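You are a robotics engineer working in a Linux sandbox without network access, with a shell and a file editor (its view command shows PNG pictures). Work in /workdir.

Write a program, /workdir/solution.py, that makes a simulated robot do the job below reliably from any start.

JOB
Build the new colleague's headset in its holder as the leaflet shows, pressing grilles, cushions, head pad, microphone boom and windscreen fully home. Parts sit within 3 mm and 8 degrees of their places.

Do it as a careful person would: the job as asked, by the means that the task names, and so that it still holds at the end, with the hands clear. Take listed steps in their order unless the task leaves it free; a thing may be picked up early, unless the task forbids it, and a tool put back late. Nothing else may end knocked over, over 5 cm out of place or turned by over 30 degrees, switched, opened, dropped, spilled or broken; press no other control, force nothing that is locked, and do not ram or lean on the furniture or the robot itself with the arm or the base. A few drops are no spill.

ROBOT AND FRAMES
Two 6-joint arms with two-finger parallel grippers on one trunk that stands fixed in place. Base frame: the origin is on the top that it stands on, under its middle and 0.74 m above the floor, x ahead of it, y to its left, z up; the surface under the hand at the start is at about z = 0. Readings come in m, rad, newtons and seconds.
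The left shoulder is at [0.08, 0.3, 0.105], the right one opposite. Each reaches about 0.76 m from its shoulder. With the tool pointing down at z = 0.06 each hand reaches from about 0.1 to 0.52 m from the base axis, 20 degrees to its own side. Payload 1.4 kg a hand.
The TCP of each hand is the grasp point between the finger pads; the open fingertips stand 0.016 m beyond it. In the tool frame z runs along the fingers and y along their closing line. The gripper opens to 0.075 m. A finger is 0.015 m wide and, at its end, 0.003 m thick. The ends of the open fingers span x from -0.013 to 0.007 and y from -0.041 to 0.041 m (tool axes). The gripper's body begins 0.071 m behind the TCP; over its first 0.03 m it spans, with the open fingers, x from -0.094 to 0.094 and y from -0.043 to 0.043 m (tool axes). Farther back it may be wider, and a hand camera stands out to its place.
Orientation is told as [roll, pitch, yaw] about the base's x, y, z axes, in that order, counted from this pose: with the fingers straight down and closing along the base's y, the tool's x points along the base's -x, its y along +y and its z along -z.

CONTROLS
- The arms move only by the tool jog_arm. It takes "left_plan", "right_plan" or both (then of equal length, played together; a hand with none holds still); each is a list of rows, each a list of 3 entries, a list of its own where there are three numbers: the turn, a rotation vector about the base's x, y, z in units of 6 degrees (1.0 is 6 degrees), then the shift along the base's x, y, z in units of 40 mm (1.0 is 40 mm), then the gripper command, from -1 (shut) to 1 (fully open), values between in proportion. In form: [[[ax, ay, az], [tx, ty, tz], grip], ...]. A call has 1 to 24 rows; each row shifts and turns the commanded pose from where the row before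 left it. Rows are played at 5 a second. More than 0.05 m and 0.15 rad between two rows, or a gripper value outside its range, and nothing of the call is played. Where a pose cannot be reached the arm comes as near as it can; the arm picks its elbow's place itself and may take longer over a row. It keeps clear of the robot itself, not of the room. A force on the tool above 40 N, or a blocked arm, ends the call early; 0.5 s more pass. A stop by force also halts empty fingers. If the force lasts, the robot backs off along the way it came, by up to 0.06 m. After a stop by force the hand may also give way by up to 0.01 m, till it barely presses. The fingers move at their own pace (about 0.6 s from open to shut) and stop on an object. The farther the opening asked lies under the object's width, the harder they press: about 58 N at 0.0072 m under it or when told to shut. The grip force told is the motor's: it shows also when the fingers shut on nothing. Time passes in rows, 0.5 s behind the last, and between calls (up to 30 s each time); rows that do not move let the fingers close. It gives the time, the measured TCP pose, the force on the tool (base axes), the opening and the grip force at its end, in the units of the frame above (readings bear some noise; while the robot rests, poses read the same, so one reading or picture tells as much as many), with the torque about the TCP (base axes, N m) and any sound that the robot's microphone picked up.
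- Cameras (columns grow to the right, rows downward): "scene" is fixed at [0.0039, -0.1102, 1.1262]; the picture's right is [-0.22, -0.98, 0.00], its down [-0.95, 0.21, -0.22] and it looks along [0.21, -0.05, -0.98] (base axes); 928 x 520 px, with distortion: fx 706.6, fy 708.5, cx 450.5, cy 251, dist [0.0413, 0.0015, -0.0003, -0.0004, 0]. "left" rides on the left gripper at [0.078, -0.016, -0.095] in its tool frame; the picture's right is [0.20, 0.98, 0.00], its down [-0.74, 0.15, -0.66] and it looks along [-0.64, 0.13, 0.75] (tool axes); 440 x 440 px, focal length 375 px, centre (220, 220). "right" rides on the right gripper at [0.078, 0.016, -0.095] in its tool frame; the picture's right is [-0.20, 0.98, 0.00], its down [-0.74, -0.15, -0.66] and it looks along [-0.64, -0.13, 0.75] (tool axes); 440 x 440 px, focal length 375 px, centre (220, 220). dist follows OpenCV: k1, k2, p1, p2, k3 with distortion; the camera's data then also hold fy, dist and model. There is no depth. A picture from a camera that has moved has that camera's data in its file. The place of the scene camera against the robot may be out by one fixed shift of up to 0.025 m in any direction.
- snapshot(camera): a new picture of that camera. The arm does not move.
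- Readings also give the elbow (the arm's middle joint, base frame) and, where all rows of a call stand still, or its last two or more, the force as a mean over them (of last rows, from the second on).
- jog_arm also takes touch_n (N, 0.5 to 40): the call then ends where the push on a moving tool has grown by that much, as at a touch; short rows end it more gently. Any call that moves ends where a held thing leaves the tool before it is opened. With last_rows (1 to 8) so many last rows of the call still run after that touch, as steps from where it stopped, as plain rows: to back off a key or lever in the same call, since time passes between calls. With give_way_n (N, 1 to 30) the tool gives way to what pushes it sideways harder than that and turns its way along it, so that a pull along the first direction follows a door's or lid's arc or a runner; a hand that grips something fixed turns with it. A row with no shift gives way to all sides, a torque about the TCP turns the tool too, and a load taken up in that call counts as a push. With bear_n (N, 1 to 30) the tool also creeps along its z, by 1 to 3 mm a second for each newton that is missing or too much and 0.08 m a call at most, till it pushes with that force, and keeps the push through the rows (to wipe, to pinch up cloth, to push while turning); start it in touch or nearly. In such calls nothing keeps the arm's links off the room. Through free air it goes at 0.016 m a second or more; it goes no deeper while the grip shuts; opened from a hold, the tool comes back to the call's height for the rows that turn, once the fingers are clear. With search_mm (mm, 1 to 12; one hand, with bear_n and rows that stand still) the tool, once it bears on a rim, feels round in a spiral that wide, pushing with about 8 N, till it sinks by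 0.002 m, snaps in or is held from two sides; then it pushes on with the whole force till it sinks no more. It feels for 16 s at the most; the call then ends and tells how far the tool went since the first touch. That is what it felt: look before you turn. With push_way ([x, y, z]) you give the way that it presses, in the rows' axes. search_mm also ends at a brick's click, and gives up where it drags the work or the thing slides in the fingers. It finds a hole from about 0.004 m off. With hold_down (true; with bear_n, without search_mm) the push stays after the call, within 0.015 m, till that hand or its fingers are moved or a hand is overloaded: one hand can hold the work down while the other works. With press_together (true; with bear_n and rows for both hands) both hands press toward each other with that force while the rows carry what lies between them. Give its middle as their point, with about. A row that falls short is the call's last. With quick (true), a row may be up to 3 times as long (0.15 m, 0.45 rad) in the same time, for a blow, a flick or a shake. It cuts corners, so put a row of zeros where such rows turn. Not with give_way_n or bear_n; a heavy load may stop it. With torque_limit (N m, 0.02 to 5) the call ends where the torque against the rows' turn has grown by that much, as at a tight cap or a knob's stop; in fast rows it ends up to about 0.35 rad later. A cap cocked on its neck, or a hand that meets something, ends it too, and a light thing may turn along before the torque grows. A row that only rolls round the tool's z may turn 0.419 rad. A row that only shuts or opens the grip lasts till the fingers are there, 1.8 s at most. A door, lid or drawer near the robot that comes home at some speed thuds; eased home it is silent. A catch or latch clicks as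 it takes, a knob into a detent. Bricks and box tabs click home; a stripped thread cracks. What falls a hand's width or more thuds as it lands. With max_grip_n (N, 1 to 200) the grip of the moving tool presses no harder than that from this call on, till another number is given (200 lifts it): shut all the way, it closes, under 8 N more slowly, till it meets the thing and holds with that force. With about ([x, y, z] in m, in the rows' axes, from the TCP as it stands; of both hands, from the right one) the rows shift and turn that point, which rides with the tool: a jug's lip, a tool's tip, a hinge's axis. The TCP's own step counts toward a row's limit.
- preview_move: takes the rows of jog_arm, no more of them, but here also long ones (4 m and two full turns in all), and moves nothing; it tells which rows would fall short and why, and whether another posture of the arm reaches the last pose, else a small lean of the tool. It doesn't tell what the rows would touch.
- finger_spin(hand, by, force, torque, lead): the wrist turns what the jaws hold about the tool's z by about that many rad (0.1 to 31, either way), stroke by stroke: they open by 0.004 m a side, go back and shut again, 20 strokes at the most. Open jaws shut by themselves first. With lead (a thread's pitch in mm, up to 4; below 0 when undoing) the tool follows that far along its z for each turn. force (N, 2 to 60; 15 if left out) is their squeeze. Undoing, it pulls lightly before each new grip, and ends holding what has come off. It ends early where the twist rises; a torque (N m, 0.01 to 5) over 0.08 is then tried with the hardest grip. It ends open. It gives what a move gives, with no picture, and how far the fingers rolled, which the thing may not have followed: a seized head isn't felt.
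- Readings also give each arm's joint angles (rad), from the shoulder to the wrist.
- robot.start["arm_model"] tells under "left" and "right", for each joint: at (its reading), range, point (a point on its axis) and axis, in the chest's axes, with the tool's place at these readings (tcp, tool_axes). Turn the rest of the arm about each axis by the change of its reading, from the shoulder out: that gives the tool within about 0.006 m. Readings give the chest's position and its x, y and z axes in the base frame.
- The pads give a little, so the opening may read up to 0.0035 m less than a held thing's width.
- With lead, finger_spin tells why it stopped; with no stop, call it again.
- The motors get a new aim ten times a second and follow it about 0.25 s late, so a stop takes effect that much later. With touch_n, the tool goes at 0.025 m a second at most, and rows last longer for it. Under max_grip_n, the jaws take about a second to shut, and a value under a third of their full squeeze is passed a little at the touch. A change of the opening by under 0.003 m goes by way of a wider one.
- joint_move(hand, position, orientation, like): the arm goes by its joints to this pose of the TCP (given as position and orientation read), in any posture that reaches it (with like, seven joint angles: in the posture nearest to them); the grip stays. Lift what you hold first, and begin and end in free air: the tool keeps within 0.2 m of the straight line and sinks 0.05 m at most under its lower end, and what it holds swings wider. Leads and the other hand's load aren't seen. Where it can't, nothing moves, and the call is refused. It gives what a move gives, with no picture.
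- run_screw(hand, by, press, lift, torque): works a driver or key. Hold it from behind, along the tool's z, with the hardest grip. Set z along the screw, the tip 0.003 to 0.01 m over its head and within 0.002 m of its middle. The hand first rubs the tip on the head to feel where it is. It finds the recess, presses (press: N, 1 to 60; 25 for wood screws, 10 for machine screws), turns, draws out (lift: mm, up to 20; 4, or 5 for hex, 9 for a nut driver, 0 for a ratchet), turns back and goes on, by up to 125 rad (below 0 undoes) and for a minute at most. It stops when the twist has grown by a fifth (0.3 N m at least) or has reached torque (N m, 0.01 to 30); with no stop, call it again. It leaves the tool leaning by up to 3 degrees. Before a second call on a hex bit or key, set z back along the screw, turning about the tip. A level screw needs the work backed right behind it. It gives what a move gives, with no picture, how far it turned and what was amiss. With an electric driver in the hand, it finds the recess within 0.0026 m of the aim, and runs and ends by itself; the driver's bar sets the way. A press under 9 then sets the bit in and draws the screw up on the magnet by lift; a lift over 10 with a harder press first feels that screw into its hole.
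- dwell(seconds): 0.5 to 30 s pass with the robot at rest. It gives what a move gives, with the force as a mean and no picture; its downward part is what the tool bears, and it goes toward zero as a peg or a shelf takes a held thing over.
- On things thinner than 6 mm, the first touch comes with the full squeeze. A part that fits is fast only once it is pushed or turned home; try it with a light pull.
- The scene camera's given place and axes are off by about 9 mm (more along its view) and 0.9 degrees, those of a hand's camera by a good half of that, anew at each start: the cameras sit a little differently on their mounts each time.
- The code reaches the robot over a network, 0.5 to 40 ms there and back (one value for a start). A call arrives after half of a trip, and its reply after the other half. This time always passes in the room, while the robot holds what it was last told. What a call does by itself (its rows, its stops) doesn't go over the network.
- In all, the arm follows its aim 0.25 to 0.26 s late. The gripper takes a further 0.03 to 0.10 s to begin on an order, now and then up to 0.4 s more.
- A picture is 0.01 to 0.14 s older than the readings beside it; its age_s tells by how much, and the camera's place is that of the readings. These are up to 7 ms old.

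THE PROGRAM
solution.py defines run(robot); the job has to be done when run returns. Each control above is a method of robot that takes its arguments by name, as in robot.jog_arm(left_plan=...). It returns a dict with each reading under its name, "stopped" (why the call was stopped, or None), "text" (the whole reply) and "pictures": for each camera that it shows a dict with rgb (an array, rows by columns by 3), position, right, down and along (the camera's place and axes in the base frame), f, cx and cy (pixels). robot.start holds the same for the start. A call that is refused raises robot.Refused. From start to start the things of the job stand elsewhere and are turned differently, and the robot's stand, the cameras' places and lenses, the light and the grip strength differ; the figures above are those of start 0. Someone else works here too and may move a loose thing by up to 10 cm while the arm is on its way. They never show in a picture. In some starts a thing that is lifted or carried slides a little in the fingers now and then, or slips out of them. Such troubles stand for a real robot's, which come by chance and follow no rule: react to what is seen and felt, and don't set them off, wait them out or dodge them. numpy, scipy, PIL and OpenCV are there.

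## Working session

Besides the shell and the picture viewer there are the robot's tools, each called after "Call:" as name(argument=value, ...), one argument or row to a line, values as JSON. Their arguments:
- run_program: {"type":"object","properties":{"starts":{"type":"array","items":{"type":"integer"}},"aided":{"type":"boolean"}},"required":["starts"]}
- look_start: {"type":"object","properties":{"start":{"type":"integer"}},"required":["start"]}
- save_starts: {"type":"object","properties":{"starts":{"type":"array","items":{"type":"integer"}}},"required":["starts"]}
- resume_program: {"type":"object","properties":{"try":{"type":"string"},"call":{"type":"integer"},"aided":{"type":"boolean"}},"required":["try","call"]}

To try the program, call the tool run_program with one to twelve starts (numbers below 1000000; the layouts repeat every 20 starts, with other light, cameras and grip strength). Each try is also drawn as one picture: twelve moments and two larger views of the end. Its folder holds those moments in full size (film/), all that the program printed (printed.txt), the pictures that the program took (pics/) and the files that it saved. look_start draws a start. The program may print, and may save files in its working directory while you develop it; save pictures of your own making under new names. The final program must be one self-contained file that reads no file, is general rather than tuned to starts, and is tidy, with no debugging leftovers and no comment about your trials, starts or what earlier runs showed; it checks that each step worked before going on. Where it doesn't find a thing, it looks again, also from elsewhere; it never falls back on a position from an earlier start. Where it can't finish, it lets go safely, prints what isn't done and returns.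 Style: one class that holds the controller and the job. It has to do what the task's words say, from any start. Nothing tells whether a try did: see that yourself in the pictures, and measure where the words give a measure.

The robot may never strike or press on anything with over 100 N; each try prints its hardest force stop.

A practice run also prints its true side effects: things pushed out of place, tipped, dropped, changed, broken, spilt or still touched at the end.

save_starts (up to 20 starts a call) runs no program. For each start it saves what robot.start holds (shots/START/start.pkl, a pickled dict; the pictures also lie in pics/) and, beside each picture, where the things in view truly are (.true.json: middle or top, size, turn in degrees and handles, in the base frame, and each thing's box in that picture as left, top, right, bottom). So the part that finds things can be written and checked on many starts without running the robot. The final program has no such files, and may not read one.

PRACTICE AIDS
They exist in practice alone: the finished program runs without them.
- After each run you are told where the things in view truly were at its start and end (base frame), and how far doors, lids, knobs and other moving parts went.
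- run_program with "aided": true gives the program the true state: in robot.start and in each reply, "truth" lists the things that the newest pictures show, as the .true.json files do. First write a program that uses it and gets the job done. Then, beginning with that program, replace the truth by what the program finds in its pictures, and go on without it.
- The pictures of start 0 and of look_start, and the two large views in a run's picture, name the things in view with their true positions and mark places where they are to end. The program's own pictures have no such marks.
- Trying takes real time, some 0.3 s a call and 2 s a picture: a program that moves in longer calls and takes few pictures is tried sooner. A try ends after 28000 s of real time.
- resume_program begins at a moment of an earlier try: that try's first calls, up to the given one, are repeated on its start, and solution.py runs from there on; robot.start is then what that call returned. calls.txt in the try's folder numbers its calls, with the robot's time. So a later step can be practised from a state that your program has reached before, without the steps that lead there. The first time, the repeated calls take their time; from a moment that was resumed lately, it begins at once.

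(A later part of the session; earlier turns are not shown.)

```bash
cd /workdir && cat src/3_pictures.py src/4_control.py
```

```text
# ---------------------------------------------------------------- pictures

def view_of(picture):
    axes = Rotation.from_matrix(np.c_[picture["right"], picture["down"], picture["along"]]).as_matrix()
    rgb = picture["rgb"].astype(np.float32)
    return Record(rgb=rgb, f=np.array([picture["f"], picture.get("fy", picture["f"])]),
                  centre=np.array([picture["cx"], picture["cy"]]) - 0.5, k=picture.get("dist", [0])[0],
                  camera=pose(picture["position"], axes), hidden=np.zeros(rgb.shape[:2], bool), colours=None)


def pixels(view, points):
    """Pixels of points given in the camera's frame."""
    u = points[..., :2] / np.maximum(points[..., 2:], 0.01)
    return u * (1 + view.k * np.minimum((u * u).sum(-1, keepdims=True), 1)) * view.f + view.centre


def grown(mask, by):
    return cv2.dilate(mask.astype(np.uint8), np.ones((2 * by + 1,) * 2, np.uint8)) > 0


def paint(view, shape, T):
    """Per pixel the highest layer of a shape that stands at T in the camera's frame."""
    image = np.zeros(view.hidden.shape, np.uint8)
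    for p in sorted(shape, key=lambda p: p.layer):
        seen = carry(T, p.points)
        if seen[:, 2].max() > 0.01:
            uv = np.clip(pixels(view, seen), -3000, 3000)
            cv2.fillConvexPoly(image, cv2.convexHull(np.int32(np.round(uv * 16))), int(p.layer), shift=4)
    return image


def colours(view):
    """Masks of the colours in a picture, judged against the bluish table around each pixel."""
    if view.colours is None:
        r, g, b = np.log(cv2.GaussianBlur(view.rgb, (0, 0), 0.7) + 6).transpose(2, 0, 1)
        mix = np.dstack([r - b, g - (r + b) / 2, (r + g + b) / 3])
        some = mix[::4, ::4][mix[::4, ::4, 2] >= min(3.9, mix[::4, ::4, 2].max())]
        table = np.median(some[some[:, 0] <= np.percentile(some[:, 0], 15)], 0)
        small = cv2.resize(mix - table, None, fx=0.25, fy=0.25, interpolation=cv2.INTER_AREA).astype(np.float32)
        around = np.zeros_like(small)
        for tolerance in (0.12, 0.07, 0.07, 0.07):
            weight = (abs(small - around) < (tolerance, 0.07, 0.7)).all(2).astype(np.float32)
            near, far = ([cv2.GaussianBlur(v, (0, 0), blur) for v in (small * weight[..., None], weight)] for blur in (4, 15))
            around = (near[0] + 0.05 * far[0]) / (near[1] + 0.05 * far[1] + 1e-5)[..., None]
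        warm, green, light = (mix - table - cv2.resize(around, mix.shape[1::-1])).transpose(2, 0, 1)
        masks = {"table": (abs(warm) < 0.11) & (abs(green) < 0.08) & (light > -0.7),
                 "green": green > 0.15, "blue": warm < -0.2, "dark": light < -0.4,
                 "orange": (warm > 0.65) & (green > -0.12 - 0.1 * warm), "red": (warm > 0.5) & (green < -0.12 - 0.1 * warm),
                 "grey": (warm > 0.11) & (warm < 0.55) & (abs(green) < 0.12) & (abs(light + 0.1) < 0.5),
                 "pale": (warm > 0.15) & (warm < 0.75) & (abs(green) < 0.12) & (light > -0.55)}
        masks["thing"] = ~masks["table"]
        masks["blue"] = ~grown(~grown(masks["blue"], 3), 3)
        view.colours = {**masks, **{"not " + k: ~v for k, v in masks.items()},
                        **{"near " + k: grown(masks[k], 1) for k in ("dark", "thing")}}
    return view.colours


def shows(view, colour, points):
    """For points in the base frame: 1 where the picture has this colour, 0 where not, NaN where it can't tell."""
    seen = (points - view.camera[:3, 3]) @ view.camera[:3, :3]
    uv = np.round(pixels(view, seen)).astype(int)
    u, v = np.moveaxis(np.clip(uv, 0, np.array(view.hidden.shape[::-1]) - 1), -1, 0)
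    blind = (u != uv[..., 0]) | (v != uv[..., 1]) | (seen[..., 2] < 0.03) | view.hidden[v, u]
    return np.where(blind, np.nan, colours(view)[colour][v, u])


def match(view, marks, places, least, unseen=0.5):
    """How well a picture shows marks at places (rows of x, y, z, yaw); what falls under least gets 0."""
    score, live = np.ones(len(places)), np.arange(len(places))
    for colour, points in marks:
        x, y, z, yaw = places[live].T[..., None]
        c, s, (px, py, pz) = np.cos(yaw), np.sin(yaw), points.T * MM
        seen = shows(view, colour, np.stack([x + c * px - s * py, y + s * px + c * py, z + pz], -1))
        share = np.nan_to_num(seen, nan=unseen).mean(1)
        score[live] *= np.nan_to_num(seen, nan=0.85).mean(1) ** 2 if colour == "table" else share
        live = live[score[live] >= least]
    return score * (score >= least)


def peaks(places, score, radius):
    """The separate best places, each as the mean of the nearly as good ones around it, with its score."""
    places, score, found = places[score > 0], score[score > 0], []
    while len(score):
        best = score.argmax()
        off = places - places[best]
        off[:, 3] = (off[:, 3] + np.pi) % (2 * np.pi) - np.pi
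        near = np.hypot(*off[:, :2].T) < radius
        x, y, z, yaw = places[best] + off[near & (score > 0.9 * score[best]) & (abs(off[:, 3]) < 0.4)].mean(0)
        found.append((flat(x, y, yaw, z), score[best]))
        places, score = places[~near], score[~near]
    return found


def spot(view, marks, cells, yaws, least, z=0.0):
    """The poses where a picture shows these marks. The first mark is looked for over the given cells."""
    colour, points = marks[0]
    key = points.mean(0) * MM
    cells = cells[shows(view, "thing" if len(yaws) == 1 else colour, cells + (z + key[2]) * UP + (
        points[0] * MM - key) * (len(yaws) == 1)) == 1]
    places = (cells[:, None] - carry(spun(2, yaws), [key * (1, 1, 0)])[:, 0] + z * UP).reshape(-1, 3)
    places = np.c_[places, np.tile(yaws, len(cells))]
    return peaks(places, match(view, marks, places, least), 0.035)


def spot_parts(view, kind, cells, least):
    long = kind.size[0] > 2 * kind.size[1]
    if long:
        cells = cells[np.nansum(shows(view, "table", cells[:, None] + ring(32, count=4) * MM), 1) >= 2]
    return spot(view, kind.marks, cells, kind.yaws if long else np.zeros(1), least, kind.rest)


# ---------------------------------------------------------------- fitting outlines

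AROUND = np.r_[[(0, 0, 0)], ring(3.5, count=6)] * MM


def outline(view, shape, T):
    """Visible points on the outlines of a shape at T in the camera's frame, with their outward normals."""
    eye = inverse(T)[:3, 3]
    shape = [p for p in shape if p.facing is None or
             np.dot(p.facing[0], eye - p.points[0]) > p.facing[1] * np.linalg.norm(eye - p.points[0])]
    found = [np.zeros((0, 9))]
    for p in shape:
        seen = carry(T, p.points)
        if p.tone is None or seen[:, 2].min() < 0.015:
            continue
        uv = pixels(view, seen)
        a = cv2.convexHull(uv.astype(np.float32), returnPoints=False).ravel()
        b = np.roll(a, -1)
        run = uv[b] - uv[a]
        length = np.hypot(*run.T) + 1e-9
        ends = np.cumsum(length)
        s = np.arange(1.5, min(ends[-1], 4000), 3)
        k = np.searchsorted(ends, s)
        t = 1 - (ends[k] - s) / length[k]
        t = (t * seen[a[k], 2] / (t * seen[a[k], 2] + (1 - t) * seen[b[k], 2]))[:, None]
        found.append(np.c_[p.points[a[k]] * (1 - t) + p.points[b[k]] * t, run[k, ::-1] * (1, -1) / length[k, None],
                           np.tile((*TONES[p.tone], p.layer), (len(k), 1))])
    found = np.vstack(found)
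    uv = pixels(view, carry(T, found[:, :3]))
    inside = ((uv > 4) & (uv < np.array(view.hidden.shape[::-1]) - 5)).all(1)
    found, uv, layers = found[inside], uv[inside], paint(view, shape, T)
    inner, outer = (tuple(np.int32(np.round(uv + side * found[:, 3:5])).T[::-1]) for side in (-1, 2))
    found = found[(layers[inner] <= found[:, 8]) & (layers[outer] < found[:, 8]) & ~view.hidden[inner]]
    return Record(points=found[:, :3], normal=found[:, 3:5], tone=found[:, 5:8])


def nearest_edges(view, uv, edge, width):
    """For each outline point the offset along its normal to the likeliest edge in the picture, and its worth."""
    reach = int(np.clip(2.5 * width, 3, 30))
    s = np.arange(-2 * reach - 5, 2 * reach + 6) / 2
    across = (uv[:, None] + s[None, :, None] * edge.normal[:, None]).astype(np.float32)
    along = (edge.normal[:, None, ::-1] * (1, -1)).astype(np.float32)
    colour = sum(cv2.remap(view.rgb, across + k * along, None, cv2.INTER_LINEAR, borderMode=cv2.BORDER_REPLICATE)
                 for k in (-1, 0, 1)) / 3
    tone = np.einsum("nsc,nc->ns", np.log(colour + 10), edge.tone)
    gate = np.where(edge.tone.any(1)[:, None], np.clip((tone[:, :-10] - tone[:, 10:]) / 0.2, 0, 1), 0.7)
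    level = (colour[:, :-10] + colour[:, 10:]).mean(2) / 2 + 25
    slope, s = np.linalg.norm(colour[:, 6:-4] - colour[:, 4:-6], axis=2) / level, s[6:-6]
    left, mid, right = slope[:, :-2], slope[:, 1:-1], slope[:, 2:]
    worth = (mid >= left) * (mid > right) * gate[:, 1:-1] * mid ** 2 / (mid ** 2 + 0.12 ** 2)
    best = (worth * np.sqrt(mid) * np.exp(-0.5 * (s / width) ** 2)).argmax(1)
    left, mid, right, worth = (v[np.arange(len(best)), best] for v in (left, mid, right, worth))
    return s[best] + np.clip(0.25 * (right - left) / np.maximum(2 * mid - left - right, 1e-6), -.5, .5), worth


def fit(view, shape, guess, prior, start, widths):
    """Fits a shape's outline to a picture, in the camera's frame. prior is the covariance of a nudge of guess,
    widths are the rounds' search widths in pixels. Gives the pose, what the picture tells of it and the
    share of the outline that lies on edges."""
    T, stiffness = start, np.linalg.inv(prior)
    for width in widths:
        edge = outline(view, shape, T)
        if len(edge.points) < 12:
            return Record(pose=T, information=np.zeros((6, 6)), support=0.0, count=0, surprise=0.0)
        lever = edge.points @ T[:3, :3].T
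        seen = lever + T[:3, 3]
        across = edge.normal * view.f / seen[:, 2:]
        pull = np.c_[across, -(across * seen[:, :2]).sum(1) / seen[:, 2]]
        J = np.c_[pull, np.cross(lever, pull)]
        offset, worth = nearest_edges(view, pixels(view, seen), edge, width)
        away, step = step_between(guess, T), np.zeros(6)
        for scale in (width, 0.7 * width, 0.5 * width):
            weight = worth / (1 + ((offset - J @ step) / scale) ** 2) ** 2 / (2 + width ** 2)
            information = J.T @ (J * weight[:, None])
            step = np.linalg.solve(information + stiffness, J.T @ (weight * offset) - stiffness @ away)
        T = nudge(T, step)
    hit = worth * np.exp(-0.5 * ((offset - J @ step) / 0.8) ** 2)
    return Record(pose=T, information=information, support=hit.sum() / (len(hit) + 8), count=len(hit),
                  surprise=(away + step) @ stiffness @ (away + step))


def edge_doubt(view, shape, T):
    """The covariance that edges lying a little off give to the fitted pose of a shape near T."""
    points = carry(T, np.vstack([p.points for p in shape]))
    ray, radius = points.mean(0), np.linalg.norm(np.ptp(points, axis=0)) / 3
    share = 0.3 * np.linalg.norm(ray) / view.f[0] / radius
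    return spread(0.00015, share) + np.outer(*[np.r_[ray * share, 0, 0, 0]] * 2)


def best_fit(view, shape, guess, prior, starts, first_width):
    """The best fit from several starting poses."""
    widths = np.geomspace(max(first_width, 2), 1.3, 3 + int(first_width / 3))
    found = max((fit(view, shape, guess, prior, start, widths) for start in starts), key=lambda f: f.support)
    return fit(view, shape, guess, prior, found.pose, (1.2, 1.2))


def free_fit(view, shape, T, doubt, first_width):
    """Fits a shape near T in the base frame, where the covariance doubt is given too."""
    back = inverse(view.camera)
    axes = np.kron(np.eye(2), back[:3, :3])
    return best_fit(view, shape, back @ T, axes @ doubt @ axes.T, [back @ T], first_width)


def laid_flat(view, T, height):
    """A pose in the camera's frame as the level pose at this height that looks the same."""
    T, eye = view.camera @ T, view.camera[:3, 3]
    return flat(*(eye + (T[:3, 3] - eye) * (height - eye[2]) / (T[2, 3] - eye[2]))[:2], heading(T), height)


def fit_part(view, kind, T):
    """Fits a part that was spotted at T, whichever way it is turned. Its score also asks for table around it."""
    width = 0.004 * view.f[0] / distance(view.camera, T)
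    turns = [0] if kind.size[0] > 2 * kind.size[1] else kind.yaws
    doubt = spread((0.006, 0.006, 0.004), (0.03, 0.03, 0.3))
    found = max((free_fit(view, kind.shape, T @ spun(2, yaw), doubt, width) for yaw in turns), key=lambda f: f.support)
    if 0.15 < found.support < 0.55:
        others = [free_fit(view, kind.shape, T, doubt, width) for T in shifted(laid_flat(view, found.pose, kind.rest), 2 * AROUND)]
        found = max([found] + others, key=lambda f: f.support)
    body = paint(view, kind.shape, found.pose) > 0
    around = grown(body, 4) & ~grown(body, 2) & ~view.hidden
    table, apart = (colours(view)[colour][around].sum() / (around.sum() + 1) for colour in ("table", "not " + kind.marks[0][0]))
    found.score = found.support * apart * (1 + table) / 2 * (found.count + 8) / (found.count + 20)
    found.shown = np.isfinite(shows(view, "table", carry(view.camera @ found.pose, part_balls(kind)[:, :3]))).mean()
    found.shown *= (body & ~view.hidden).sum() / (body.sum() + 1)
    return found


# ---------------------------------------------------------------- the controller and the job

OPEN = 0.075
FRICTION = np.array([5, 10, 9, 6, 6, 7]) * 1e-3  # rad by which each joint trails its aim
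STIFFNESS = np.array([80, 80, 80, 10, 10, 10])  # N m per rad
JOINT_SETS = np.arange(1, 64)[:, None] >> np.arange(6) & 1
PARKED = np.array([-1.0, -0.45, 1.9, 1.25, np.pi / 2, 0])
LOOKOUTS = np.array([PARKED, [-1.6, -0.2, 1.6, 1.25, np.pi / 2, -1.9], [0.2, -0.4, 1.5, 1.5, 1.75, -1.9]])

# The estimate holds for each arm its joints' offsets, their sag per metre of lever, their wander from posture to
# posture, their backlash since the last move and a nudge of its camera; then nudges of the holder and the part at hand.
OFFSET, SAG, WANDER, BACKLASH, MOUNT = np.arange(30).reshape(5, 6)
HOLDER, PART = 60 + np.arange(12).reshape(2, 6)
ARM_DOUBT = np.r_[[25] * 6, [0, 20, 20, 50, 50, 50], [2.5] * 6, [2.5, 1, 1, 1.3, 1.5, 1.5], [5] * 3, [10] * 3] * 1e-3

CELL = 0.004
TABLE_GRID = (260, 420)
TABLE = box(*[(np.arange(count) - first) * CELL for count, first in zip(TABLE_GRID, (40, 210))], (0,))


class HeadsetBuilder:
    """Finds the holder and the parts, calibrates the arms by what their cameras see, and builds the headset."""

    def __init__(self, robot):
        self.robot, self.reading = robot, robot.start
        self.arms = [self.new_arm("left", -1, 0), self.new_arm("right", 1, 30)]
        self.x = np.zeros(72)
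        self.P = np.diag(np.r_[ARM_DOUBT, ARM_DOUBT, np.zeros(12)] ** 2)
        self.holder_anchor = self.part_anchor = self.leaflet = self.scene_eye = None
        self.loose, self.mounted = [], []
        self.snaps = self.pops = 0
        self.bare, self.odds = np.zeros(len(TABLE), bool), np.ones(len(TABLE))
        self.random = np.random.default_rng(0)
< truncated lines 274-331 >
... doubt

    def loosen(self, states, doubt):
        self.P[np.ix_(states, states)] += doubt

    def expect(self, pose_of, blur):
        """A pose that follows from the estimate, how it changes with it, and its covariance with blur added."""
        poses = pose_of(self.x + 1e-5 * np.eye(len(self.x) + 1, len(self.x), -1))
        slope = step_between(poses[0], poses[1:]).T / 1e-5
        return Record(pose=poses[0], slope=slope, doubt=slope @ self.P @ slope.T + blur)

    def learn(self, view, shape, seen_as, states, slack, least=0.25, starts=None):
        """Fits a shape that should stand at seen_as(x) in the camera's frame, and corrects the estimate by it.
        Where it fits poorly, it is sought farther around, as if these states had changed (by the covariance slack)."""
        blur = edge_doubt(view, shape, seen_as(self.x))
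        expected, tight = self.expect(seen_as, blur), self.P.copy()
        found = best_fit(view, shape, expected.pose, expected.doubt, [expected.pose], 4)
        if found.support < 0.52 or starts is not None:
            self.loosen(states, slack)
            wide = self.expect(seen_as, blur)
            other = best_fit(view, shape, wide.pose, wide.doubt, shifted(wide.pose, AROUND) if starts is None else starts, 7)
            if other.support > max(found.support, least) + 0.05 and other.count > 0.6 * found.count:
                expected, found = wide, other
            else:
                self.P = tight
        if found.support < least:
            return False
        before = self.x.copy()
        for _ in range(2):
            gain = self.P @ expected.slope.T @ np.linalg.inv(expected.doubt)
            self.x = before + gain @ (step_between(expected.pose, found.pose) + expected.slope @ (self.x - before))
            doubt, expected = expected.doubt, self.expect(seen_as, blur)
        self.P -= gain @ (doubt - np.linalg.inv(np.linalg.inv(doubt) + found.information)) @ gain.T
        return True

    # ------------------------------------------------------------ keeping clear

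    def solids(self, without=None, frame=True):
        """What the arms must not meet. Without frame, the headset's frame is left out."""
        found = TRUNK + [solid(flat(*arm.model.point[0, :2]), FOOT_PLATE * MM) for arm in self.arms]
        found += [part_solid(p.kind, p.pose) for p in self.loose if p is not without and p.sure]
        if self.holder_anchor is not None:
            H = self.holder()
            found.append(solid(H @ pose((0.0668, 0, 0)), (0.205, 0.2, 0.06)))
            found += [solid(H @ pose((0.066, y, 0)), (0.03, 0.05, 0.016)) for y in (-0.1, 0.1)]
            found += [part_solid(s.kind, H @ s.seat) for s in self.mounted]
            if frame:
                found += [solid(H @ pose((0.063, 0, 0.041)), (0.185, 0.166, 0.022), 0.03),
                          solid(H @ pose((-0.036, CUP * MM, 0.037)), (0.022, 0.015, 0.014))]
            foot, width = (flat(0.2, 0), 0.7) if self.leaflet is None else (self.leaflet, 0.44)
            found.append(solid(H @ foot @ LEAFLET_FACE @ pose((0.08, 0, 0.14)), (0.17, width, 0.34)))
        return found

    def clearance(self, arm, q, opening, solids, floor, load=None):
        """For rows of joint readings, with the other arm parked: the least room (m) around the arm, its fingers
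        and their load, and the height of the fingers and the load over the floor."""
        state = forward(arm.model, q + self.bend(arm, q, self.x))
        fingers, body = hand_balls(arm.side, opening)
        fingers = fingers if load is None else np.r_[fingers, load]
        hand = np.r_[fingers, body]
        centres, (links, link_radii) = carry(state.tool, hand[:, :3]), link_balls(state.points)
        own = np.linalg.norm(centres[:, :, None] - links[:, None, :6], axis=-1) - hand[:, 3:] - link_radii[:6]
        centres, radii = np.concatenate([centres, links[:, 5:]], 1), np.r_[hand[:, 3], link_radii[5:]]
        heights = centres[..., 2] - radii
        radii[len(fingers):] += 0.008
        others, other_radii = self.other(arm).parked
        apart = np.linalg.norm(centres[:, len(fingers):, None] - others, axis=-1) - radii[len(fingers):, None] - other_radii
        room = np.min([(gaps(solids, centres) - radii).min(1), own.min((1, 2)) - 0.008, apart.min((1, 2)) - 0.02,
                       gaps(TRUNK, links[:, 7:9]).min(1) - 0.08, heights[:, len(fingers):].min(1) - 0.007], 0)
        return room, heights[:, :len(fingers)].min(1) - floor

    def load(self, arm):
        if arm.held is not None:
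            balls = part_balls(arm.held)
            return np.c_[carry(self.part(), balls[:, :3]), balls[:, 3]]

    def rate(self, arm, T, opening, solids, floor=0.001, load=None):
        """The cost of tool poses: low where joints and hand have room, infinite where they can't be taken."""
        q, play = self.solve(arm, T.reshape(-1, 4, 4))
        cost, ok = np.full(len(q), np.inf), play > 0.04
        if ok.any():
            room, height = self.clearance(arm, q[ok], opening, solids, floor, load)
            crowded = np.clip(1 - room / 0.012, 0, 1) ** 2 + 0.5 * np.clip(1 - play[ok] / 0.2, 0, 1) ** 2
            cost[ok] = np.where((room > 0.001) & (height > 0), crowded, np.inf)
        failed = sum(np.exp(-np.square((q - posture) / 0.2).sum(1)) for posture in arm.barred)
        return (cost + np.where(failed < 1.3, failed, np.inf)).reshape(T.shape[:-2])

    def effort(self, arm, T):
        return np.linalg.norm((self.solve(arm, T)[0] - self.joints(arm)) * (1, 1, 1, 0.6, 0.6, 0.4), axis=-1)

    def route(self, arm, goal):
        """Joint postures that lead to a goal with room all the way, or None."""
        ends = np.array([self.joints(arm), goal])
        tools = forward(arm.model, ends).tool
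        lifted, play = backward(arm.model, np.vstack([shifted(tools, z * UP) for z in (0.02, 0.045, 0.08, 0.13)]))
        share = self.random.uniform(-0.1, 1.1, (30, 1))
        vias = np.tile(PARKED, (30, 1)) + self.random.normal(0, 0.25, (30, 6))
        vias[:, [0, 5]] = (ends[0] * (1 - share) + ends[1] * share)[:, [0, 5]]
        nodes = np.vstack([ends, lifted[play > 0.02], np.clip(vias, *(arm.model.limits + (0.05, -0.05)).T)])
        lengths = np.linalg.norm((nodes[:, None] - nodes) * (1, 1, 1, 0.6, 0.6, 0.4), axis=-1) + 0.02
        solids, load, opening = self.solids(), self.load(arm), max(self.width(arm), arm.grip)

        def margin(q):
            return np.minimum(*self.clearance(arm, q, opening, solids, 0.02, load))

        def blocked(a, b):
            q = np.linspace(nodes[a], nodes[b], 2 + int(lengths[a, b] / 0.03))
            allowed = at_ends - 0.002 + 0.2 * distance(forward(arm.model, q).tool[:, None], tools)
            return (margin(q) < np.minimum(allowed.min(1), 0.012)).any()

        at_ends = margin(ends)
        while True:
            total, toward = dijkstra(lengths, indices=1, return_predecessors=True)
            if not np.isfinite(total[0]):
                return None
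            path = [0]
            while path[-1] != 1:
                path.append(toward[path[-1]])
            cut = [(a, b) for a, b in zip(path, path[1:]) if blocked(a, b)]
            if not cut:
                return nodes[path]
            for a, b in cut:
                lengths[a, b] = lengths[b, a] = np.inf

    # ------------------------------------------------------------ moving

    def listen(self, reply):
        """Counts the catches that snap in and those that pop out again."""
        self.snaps += reply.get("heard", "").count("snap")
        self.pops += reply.get("heard", "").count("pop")

    def play(self, arm, aims, touching=False, **options):
        """Leads the aims of an arm's joints through these values, a row each. False if it was stopped.
        Raises InterruptedError if the held part leaves the fingers."""
        path = forward(arm.model, np.vstack([arm.aim, aims])).tool
        rows, before, whole = [], self.joints(arm), True
        for s in step_between(path[:-1], path[1:]):
            count = 1 + int(max(np.linalg.norm(s[:3]) / 0.045, np.linalg.norm(s[3:]) / 0.14))
            rows += [[list(s[3:] / count / (6 * DEG)), list(s[:3] / count / 0.04), 2 * arm.grip / OPEN - 1]] * count
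        while rows and whole:
            self.reading = self.robot.jog_arm(**{arm.name + "_plan": rows[:24]}, **options)
            whole = not self.reading["stopped"] and not any("out of reach" in key for key in self.reading)
            self.listen(self.reading)
            rows = rows[24:]
        q = self.joints(arm)
        if not whole and not self.reading["stopped"]:
            arm.barred.append(aims[-1])
        arm.aim = np.array(aims[-1]) if whole else q
        if not touching and (abs(arm.aim - q) < 4 * FRICTION).all():
            arm.aim = q + np.clip(arm.aim - q, -1.5 * FRICTION, 1.5 * FRICTION)
        kept, wander = np.exp(-np.linalg.norm(q - before) / 1.5), arm.first + WANDER
        self.x[wander] *= kept
        self.P[wander] *= kept
        self.P[:, wander] *= kept
        self.P[wander, wander] += (1 - kept ** 2) * ARM_DOUBT[WANDER] ** 2
        self.forget(arm.first + BACKLASH, np.diag(ARM_DOUBT[BACKLASH] ** 2))
        if arm.held is not None and (not self.holds(arm, arm.held) or "left the tool" in str(self.reading["stopped"])):
            raise InterruptedError(arm)
        return whole

    def follow(self, arm, postures, speed=1.0):
        """Moves smoothly through joint postures."""
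        q = np.vstack([np.linspace(a, b, 30) for a, b in zip(postures, postures[1:])])
        tools = forward(arm.model, q).tool
        steps = step_between(tools[:-1], tools[1:])
        rows = np.r_[0, np.cumsum(np.max([np.linalg.norm(steps[:, :3], axis=1) / 0.028, np.linalg.norm(steps[:, 3:], axis=1) / 0.09,
                                          abs(np.diff(q, axis=0)).max(1) / 0.1], 0))] / speed
        t = np.linspace(0, 1, 3 + int(rows[-1]))[1:]
        aims = np.stack([np.interp(rows[-1] * t * t * (3 - 2 * t), rows, angles) for angles in q.T], -1)
        aims += FRICTION * np.clip((postures[-1] - postures[-2]) / 0.01, -1, 1)
        return self.play(arm, np.r_[aims, aims[-1:]])

    def move(self, arm, goal):
        """Takes an arm to a posture by a clear way. False if there is none."""
        postures = self.route(arm, goal)
        if postures is None and self.tool(arm)[2, 3] < 0.1 and self.lift(arm):
            postures = self.route(arm, goal)
        return postures is not None and self.follow(arm, postures, 1.0 if arm.held is None else 0.7)

    def travel(self, arm, T):
        """Takes the tool to T, with the other arm out of the way. False if it doesn't get there."""
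        self.park(self.other(arm))
        goal, play = self.solve(arm, T)
        return play > 0 and self.move(arm, goal)

    def park(self, arm):
        if not any(abs(self.joints(arm) - PARKED).max() < 0.1 or self.move(arm, PARKED) for _ in range(4)):
            raise RuntimeError(f"the {arm.name} arm finds no clear way back")

    def lift(self, arm):
        return self.steer(arm, shifted(self.tool(arm), 0.04 * UP))

    def missing(self, arm, T):
        """The joint steps that bring the tool from where it is to T."""
        return self.solve(arm, T)[0] - self.solve(arm, self.tool(arm))[0]

    def steer(self, arm, T, pace=0.012):
        """A short, straight move to T, pace metres a row, that makes up for the joints' friction."""
        q, need = self.joints(arm), self.missing(arm, T)
        way = np.sign(need) * (abs(need) > 0.002)
        end = np.where(way == 0, arm.aim, way * np.maximum(way * (q + need) + FRICTION, way * (arm.aim + 0.7 * need)))
        count = 1 + int(max(distance(self.tool(arm), T) / pace, abs(need).max() / 0.07))
        return self.play(arm, end - np.r_[np.linspace(1, 0, count + 1)[1:], 0][:, None] * need * abs(way))

    def trim(self, arm, T, point, way, across, along):
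        """Moves those joints that best bring a point of the tool to where it is at T. A joint that sticks can't
        make small steps, so it backs away and comes anew. True if the point lies within the tolerances already."""
        q, now = self.joints(arm), self.tool(arm)
        J = forward(arm.model, q).jacobian
        J[:3] += np.cross(J[3:], now[:3, :3] @ point, axis=0)
        scale = np.diag([1 / across] * 3 + [1 / 0.025] * 3)
        scale[:3, :3] += np.outer(way, way) * (1 / along - 1 / across)
        error = scale @ step_between(now @ pose(point), T @ pose(point))
        if np.linalg.norm(error) < 1:
            return True
        A = scale @ J * JOINT_SETS[:, None]
        steps = np.linalg.solve(A.mT @ A + 400 * np.eye(6), A.mT @ error[:, None])
        best = (((error[:, None] - A @ steps) ** 2).sum((1, 2)) + ((0.002 * A) ** 2).sum((1, 2))).argmin()
        moved, side = JOINT_SETS[best], np.where(way @ J[:3] < -0.03, -1, 1)
        end = np.where(moved, q + steps[best, :, 0] + side * arm.lag, arm.aim)
        back = end - moved * side * (2 * FRICTION + 0.008)
        if self.play(arm, [back, back, back, end, end], touching=True):
            arm.lag += 0.4 * moved * (np.clip(side * (end - self.joints(arm)), 0, 1.5 * FRICTION) - arm.lag)
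        return False

    def set_grip(self, arm, opening, **options):
        arm.grip = float(np.clip(opening, 0, OPEN))
        self.play(arm, [arm.aim] * 3, touching=True, **options)

    def press(self, arm, T, point, force):
        """Moves toward T and lets a point of the tool push with this force against what holds it back."""
        q, need, lever = self.joints(arm), self.missing(arm, T), self.tool(arm)[:3, :3] @ point
        need = need + forward(arm.model, q).jacobian.T @ np.r_[force, np.cross(lever, force)] / STIFFNESS
        end = np.where(abs(need) > 0.003, q + need + np.sign(need) * FRICTION, arm.aim)
        rows = 3 + int(abs(end - arm.aim).max() / 0.02)
        return self.play(arm, np.r_[np.linspace(arm.aim, end, rows)[1:], [end]], touching=True)

    def relax(self, arm):
        """Takes the push off the tool."""
        self.play(arm, np.linspace(arm.aim, self.joints(arm), 4)[1:], touching=True)

    def feel_table(self, arm):
        """Lets the open fingertips touch the table and corrects the estimate by that. False if they meet something else."""
        corners = TIPS + box((-0.006, 0.006), (self.width(arm) / 2 + 0.001) * np.array([-1, 1]), (0,))
        tip = corners[carry(self.tool(arm), corners)[:, 2].argmin()]
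        self.press(arm, shifted(self.tool(arm), -(carry(self.tool(arm), [tip])[0, 2] + 0.003) * UP), tip, -1.5 * UP)
        expected = self.expect(lambda x: self.tool(arm, x) @ pose(tip), spread(0.0004, 0))
        height, slope, doubt = expected.pose[2, 3] + 0.0005, expected.slope[2], expected.doubt[2, 2]
        if height < 0.006:
            gain = self.P @ slope / doubt
            self.x -= gain * height
            self.P -= np.outer(gain, gain) * doubt
        self.relax(arm)
        return height < 0.006
```

```bash
cd /workdir && sed -n 30,98p src/4_control.py
```

```text
        self.P = np.diag(np.r_[ARM_DOUBT, ARM_DOUBT, np.zeros(12)] ** 2)
        self.holder_anchor = self.part_anchor = self.leaflet = self.scene_eye = None
        self.loose, self.mounted = [], []
        self.snaps = self.pops = 0
        self.bare, self.odds = np.zeros(len(TABLE), bool), np.ones(len(TABLE))
        self.random = np.random.default_rng(0)

    def new_arm(self, name, side, first):
        eye = Rotation.from_matrix([[-0.2018 * side, -0.7395, -0.6422], [0.9794, -0.1524 * side, -0.1323 * side],
                                    [0, -0.6557, 0.755]]).as_matrix()
        arm = Record(name=name, side=side, first=first, eye=pose((0.078, 0.016 * side, -0.095), eye), grip=OPEN,
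                     model=arm_model(self.reading["arm_model"][name], self.reading["chest position"]),
                     held=None, calibrated=False, lag=0.7 * FRICTION, barred=[])
        arm.aim, arm.parked = self.joints(arm), arm_balls(arm.model, side, PARKED)
        return arm

    # ------------------------------------------------------------ where things are

    def joints(self, arm):
        return np.array(self.reading[arm.name + "_joint angles"])[JOINTS]

    def width(self, arm):
        return self.reading[arm.name + "_gripper_width"]

    def holds(self, arm, kind):
        return -0.005 < self.width(arm) - kind.width < 0.0015

    def other(self, arm):
        return self.arms[arm is self.arms[0]]

    def bend(self, arm, q, x):
        """By how much the joints truly stand beyond their readings."""
        own = x[..., arm.first:]
        lever = forward(arm.model, q).jacobian[..., 2, :]
        return own[..., OFFSET] + own[..., WANDER] + own[..., BACKLASH] + own[..., SAG] * lever

    def tool(self, arm, x=None):
        q = self.joints(arm)
        read = pose(self.reading[arm.name + "_position"],
                    Rotation.from_euler("xyz", self.reading[arm.name + "_orientation"]).as_matrix()) @ DOWN
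        bent = q + self.bend(arm, q, self.x if x is None else x)
        return nudge(read, step_between(forward(arm.model, q).tool, forward(arm.model, bent).tool))

    def eye(self, arm, x):
        return nudge(arm.eye, x[..., arm.first + MOUNT])

    def camera(self, arm, x):
        return self.tool(arm, x) @ self.eye(arm, x)

    def holder(self, x=None):
        return nudge(self.holder_anchor, (self.x if x is None else x)[..., HOLDER])

    def part(self, x=None):
        """The pose of the part at hand: in the tool's frame while it is held, else in the base frame."""
        return nudge(self.part_anchor, (self.x if x is None else x)[..., PART])

    def solve(self, arm, T):
        """The joint readings that truly put the tool at T, and their room to the limits."""
        q, room = backward(arm.model, T, self.x[arm.first + OFFSET])
        return q + self.x[arm.first + OFFSET] - self.bend(arm, q, self.x), room

    def forget(self, states, doubt):
        self.x[states], self.P[states], self.P[:, states] = 0, 0, 0
        self.P[np.ix_(states, states)] = doubt

    def loosen(self, states, doubt):
        self.P[np.ix_(states, states)] += doubt

    def expect(self, pose_of, blur):
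```

```bash
cd /workdir && cat src/5_seeing.py
```

```text
    # ------------------------------------------------------------ seeing

    def picture(self, camera):
        reply = self.robot.snapshot(camera=camera)
        self.listen(reply)
        return view_of(reply["pictures"][camera])

    def overview(self, view=None):
        """A picture of the whole table, with the arms blanked out."""
        view = view or self.picture("scene")
        if self.scene_eye is not None:
            view.camera = self.holder() @ self.scene_eye
        view.hidden = self.arms_in(view)
        return view

    def look(self, arm):
        """A picture from a hand, with its own fingers blanked out."""
        view = self.picture(arm.name)
        self.blank_fingers(arm, view)
        return view

    def blank_fingers(self, arm, view):
        view.camera = self.camera(arm, self.x)
        view.hidden = grown(paint(view, finger_shape(self.width(arm)), inverse(self.eye(arm, self.x))), 3)

    def outlooks(self, arm, point, span, yaws=np.radians(ANY_TURN[::2])):
        """Tool poses from which the camera sees a point, and their cost: low for a steep, free view from about this far."""
        R = (spun(2, yaws)[:, None] @ spun(1, np.radians([20, 0, -20, -40, -60])) @ DOWN).reshape(-1, 1, 4, 4)
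        spans, ray = span * np.array([0.8, 1, 1.3, 1.7, 2.2]), np.array([0, -0.17, 0.985])
        T = (pose(point) @ R @ pose(-carry(arm.eye, np.outer(spans, ray)))).reshape(-1, 4, 4)
        cameras, solids = T @ arm.eye, self.solids()
        sight = np.linspace(cameras[:, :3, 3], point, 12, axis=1)[:, :-2]
        links, radii = link_balls(forward(arm.model, self.solve(arm, T)[0]).points)
        own = np.linalg.norm(sight[:, :, None] - links[:, None, :8], axis=-1) - radii[:8]
        others = np.linalg.norm(sight[:, :, None] - self.other(arm).parked[0], axis=-1) - self.other(arm).parked[1]
        covered = np.min([own.min(2), others.min(2), gaps(solids, sight)], 0).min(1) < 0.003
        return T, (self.rate(arm, T, OPEN, solids, 0.04, self.load(arm)) + 3 * (1 + cameras[:, 2, :3] @ ray) + 3 * covered
                   + 2 * abs(np.log(distance(cameras, pose(point)) / span)) + 0.1 * self.effort(arm, T)
                   + self.random.uniform(0, 0.2, len(T)))

    def look_from(self, arm, poses, cost):
        """A picture from the cheapest of these tool poses that the arm gets to, or None."""
        for best in cost.argsort()[:4]:
            if np.isfinite(cost[best]) and self.travel(arm, poses[best]):
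                return self.look(arm)

    def arms_in(self, view, arm=None):
        """Where a picture shows the arms. arm is the one whose camera took it."""
        mask = np.zeros(view.hidden.shape, np.uint8)
        for other in self.arms:
            q = self.joints(other)
            centres, radii = arm_balls(other.model, other.side, q + self.bend(other, q, self.x))
            for centre, radius in list(zip(carry(inverse(view.camera), centres), radii))[:7 if other is arm else None]:
                if centre[2] > 0.06:
                    u, v = np.clip(pixels(view, centre), -3000, 3000)
                    cv2.circle(mask, (int(u), int(v)), int(0.8 * radius * view.f[0] / centre[2]), 1, -1)
        return mask > 0

    def blank_known(self, view, arm=None):
        """The view with the robot, the holder and the leaflet blanked out too. The arms' foot plates count as table."""
        back, masks = inverse(view.camera), dict(colours(view))
        shape = PLATE_SHAPE + self.assembly() + ([] if self.leaflet is None else placed(LEAFLET_SHAPE, self.leaflet))
        known = paint(view, placed(shape, self.holder()) + [piece(lathe([(50, 0), (50, 60)]), None, 1)], back) > 0
        plates = [piece(box(*np.outer(FOOT_PLATE, (-0.5, 0.5))) + a.model.point[0] * (1, 1, 0) / MM, None, 1) for a in self.arms]
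        plates = (paint(view, plates, back) > 0) & masks["dark"]
        masks.update({"table": masks["table"] | plates, "not dark": masks["not dark"] | plates, "dark": masks["dark"] & ~plates})
        hidden = view.hidden | known | (arm is not None and self.arms_in(view, arm))
        return Record(**{**vars(view), "colours": masks, "hidden": hidden})

    def blank_before(self, view, kind, T):
        """The view with those pieces of the headset blanked out that may hide a part at T."""
        H = self.holder()
        T, eye = inverse(H) @ T, (inverse(H) @ view.camera)[:3, 3]
        toward = (eye - T[:3, 3]) * (1, 1, 0)
        foot, nose = carry(T, np.vstack([p.points for p in kind.shape]))[:, 2].min(), carry(T, [kind.nose])[0]
        front = [p for p in self.assembly() + CUP_WALLS if p.points[:, 2].max() > foot
                 and (p.points.mean(0) - nose) @ toward > 0.006 * np.linalg.norm(toward)]
        return Record(**{**vars(view), "hidden": view.hidden | grown(paint(view, front, inverse(view.camera) @ H), 4)})

    def assembly(self):
        """The shape of the headset as far as it is built."""
        shape = frame_shape()
        for side in (-1, 1):
            inside = [s for s in self.mounted if np.allclose(s.seat[:2, 3], (0, side * CUP * MM))]
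            shape += cup_shape(side, len(inside) + bool(inside))
            shape += placed(inside[-1].kind.shape, inside[-1].seat, 8) if inside else []
        for s in self.mounted:
            shape += placed(s.kind.shape, s.seat, 8) if s.seat[0, 3] else []
        return shape

    def spot_holder(self, view, cells, yaws):
        """The holder's pose in the camera's frame if a picture shows it, else None."""
        for T, _ in spot(view, HOLDER_MARKS, cells, yaws, 0.05)[:5]:
            width = 0.012 * view.f[0] / distance(view.camera, T)
            found = free_fit(view, PLATE_SHAPE + self.assembly(), T, spread((0.02, 0.02, 0.015), (0.04, 0.04, 0.1)), width)
            if found.support > 0.4 and found.count > 100:
                return found.pose

    def see_holder(self, arm, view):
        """Corrects the estimate by the headset in a hand's picture, looking farther around where it doesn't fit."""
        def seen_as(x):
            return inverse(self.camera(arm, x)) @ self.holder(x)

        shape, slack = self.assembly(), spread((0.0012, 0.0012, 0), (0, 0, 0.01))
        seen = self.learn(view, shape, seen_as, HOLDER, slack, 0.38 if arm.held is None else 0.25)
        if not seen and arm.held is None:
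            around = carry(self.holder(), box(np.arange(0.01, 0.17, 0.005), np.arange(-0.08, 0.08, 0.005), (0,)))
            start = self.spot_holder(view, around, heading(self.holder()) + np.radians(np.arange(-16, 17, 4)))
            seen = start is not None and self.learn(view, shape, seen_as, HOLDER, slack, 0.3, [start])
        view.camera = self.camera(arm, self.x)
        return seen

    def see_fingers(self, arm, view):
        """Finds where the camera sits on the hand by the fingers' outlines, and blanks them out anew."""
        ends = Record(**{**vars(view), "hidden": np.indices(view.hidden.shape)[0] >= 340})
        tips = inverse(self.eye(arm, self.x)) @ pose(box(*[(-0.006, 0, 0.006)] * 3))
        seen = self.learn(ends, finger_shape(self.width(arm)), lambda x: inverse(self.eye(arm, x)), arm.first + MOUNT, 0, 0.35, tips)
        self.blank_fingers(arm, view)
        return seen

    def calibrate(self, arm):
        """Learns an arm's errors from its fingers and from the holder, seen from several sides."""
        arm.calibrated = True
        radial = np.arctan2(*(self.holder()[:2, 3] - arm.model.point[0, :2])[::-1])
        seen = np.zeros(2, int)
        for x, span, roll, arm.grip in ((0.05, 0.27, 0, OPEN), (0.03, 0.2, -70, 0.02), (0.03, 0.2, 70, 0.045), (0.01, 0.15, 0, OPEN)):
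            point, yaws = carry(self.holder(), [(x, 0, 0.04)])[0], radial + np.radians([-20, 0, 20]) + roll * DEG
            view = self.look_from(arm, *self.outlooks(arm, point, span, yaws))
            if view is not None:
                seen += self.see_fingers(arm, view), (found := self.see_holder(arm, view))
                if found:
                    self.survey(view, arm)
        return (seen >= (1, 2)).all()

    def see_leaflet(self, view):
        """Finds the leaflet behind the holder, in the holder's frame."""
        H = self.holder()
        yaws = heading(H) + np.radians(np.arange(-15, 16, 3))
        cells = carry(H, box(np.arange(0.17, 0.33, 0.008), np.arange(-0.3, 0.3, 0.01), (0,)))
        places = np.c_[np.repeat(cells, len(yaws), 0), np.tile(yaws, len(cells))]
        fits = [free_fit(view, LEAFLET_SHAPE, T, spread((0.03, 0.03, 0.002), (0.01, 0.02, 0.1)), 10)
                for T, _ in peaks(places, match(view, LEAFLET_MARKS, places, 0.02, 0.85), 0.035)[:8]]
        best = max(fits, key=lambda f: f.support, default=None)
        if best is not None and best.support > 0.3:
            self.leaflet = inverse(H) @ laid_flat(view, best.pose, 0)

    def survey(self, view, arm=None):
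        """Notes the loose parts and the bare table that a picture shows. What a hand's camera shows is
        checked by its outline; what the scene camera shows stays a hint."""
        view = self.blank_known(view, arm)
        table = shows(view, "table", TABLE)
        seen = ~np.isnan(table) & (np.linalg.norm(TABLE - view.camera[:3, 3], axis=1) < (0.55 if arm else 1.8))
        self.bare |= seen & (table == 1)
        self.odds = np.where(seen, 0.1 * self.odds if arm else np.minimum(self.odds, np.where(table == 1, 0.1, np.inf)), self.odds)
        found = []
        for kind in self.wanted():
            for T, score in spot_parts(view, kind, TABLE[seen], 0.15 if arm else 0.4)[:4]:
                if arm is None:
                    found.append(Record(kind=kind, pose=T, score=score, sure=False))
                elif (fitted := fit_part(view, kind, T)).score * fitted.shown > 0.2:
                    found.append(Record(kind=kind, pose=laid_flat(view, fitted.pose, kind.rest), score=fitted.score,
                                        sure=fitted.score > 0.35 and fitted.shown > 0.6))
        self.loose = [p for p in self.loose if not (shows(view, "table", carry(p.pose, ring(8, 2) * MM)) == 1).all()]
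        kept = []
        for p in sorted(sorted(found, key=lambda p: -p.score) + self.loose, key=lambda p: not p.sure):
            if not any(distance(p.pose, o.pose) < 0.022 and (o.sure or o.kind is p.kind) for o in kept):
                kept.append(p)
        self.loose = kept

    def wanted(self):
        return [kind for kind in KINDS if any(s.kind is kind for s in STEPS[len(self.mounted):])]

    def find_holder(self, view):
        """Looks for the holder all over a picture. Gives its pose in the camera's frame, or None."""
        cells = box(np.arange(0.1, 0.65, 0.006), np.arange(-0.5, 0.5, 0.006), (0,))
        seen = self.spot_holder(view, cells, np.radians(np.arange(-90, 91, 5)))
        if seen is not None:
            self.holder_anchor = laid_flat(view, seen, 0)
            self.forget(HOLDER, spread((0.025, 0.025, 0.0002), (0.0005, 0.0005, 0.04)))
        return seen

    def get_bearings(self):
        """Draws the arms back till the holder and the leaflet are found, and calibrates the arm that is to build."""
        scenes, seen = [self.overview(view_of(self.reading["pictures"]["scene"]))], None
        for posture in LOOKOUTS:
            for arm in self.arms:
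                q = self.joints(arm)
                self.follow(arm, [q, np.r_[min(q[0] - 0.4, (q[0] + posture[0]) / 2), q[1:]], posture])
            scenes.insert(0, self.overview())
            for scene in scenes:
                seen = self.find_holder(scene) if seen is None else seen
            for arm in self.arms:
                if self.holder_anchor is None:
                    self.find_holder(self.look(arm))
            for scene in scenes:
                if self.holder_anchor is not None and self.leaflet is None:
                    self.see_leaflet(scene)
            if self.leaflet is not None:
                break
        if self.holder_anchor is None:
            raise RuntimeError("the holder wasn't found")
        self.prepare(self.arms[self.radii(self.holder()[:3, 3]).argmin()])
        self.scene_eye = inverse(self.holder()) @ scenes[0].camera if seen is None else inverse(seen)
        for scene in scenes[::-1]:
            scene.camera = self.holder() @ self.scene_eye
            self.survey(scene)
```

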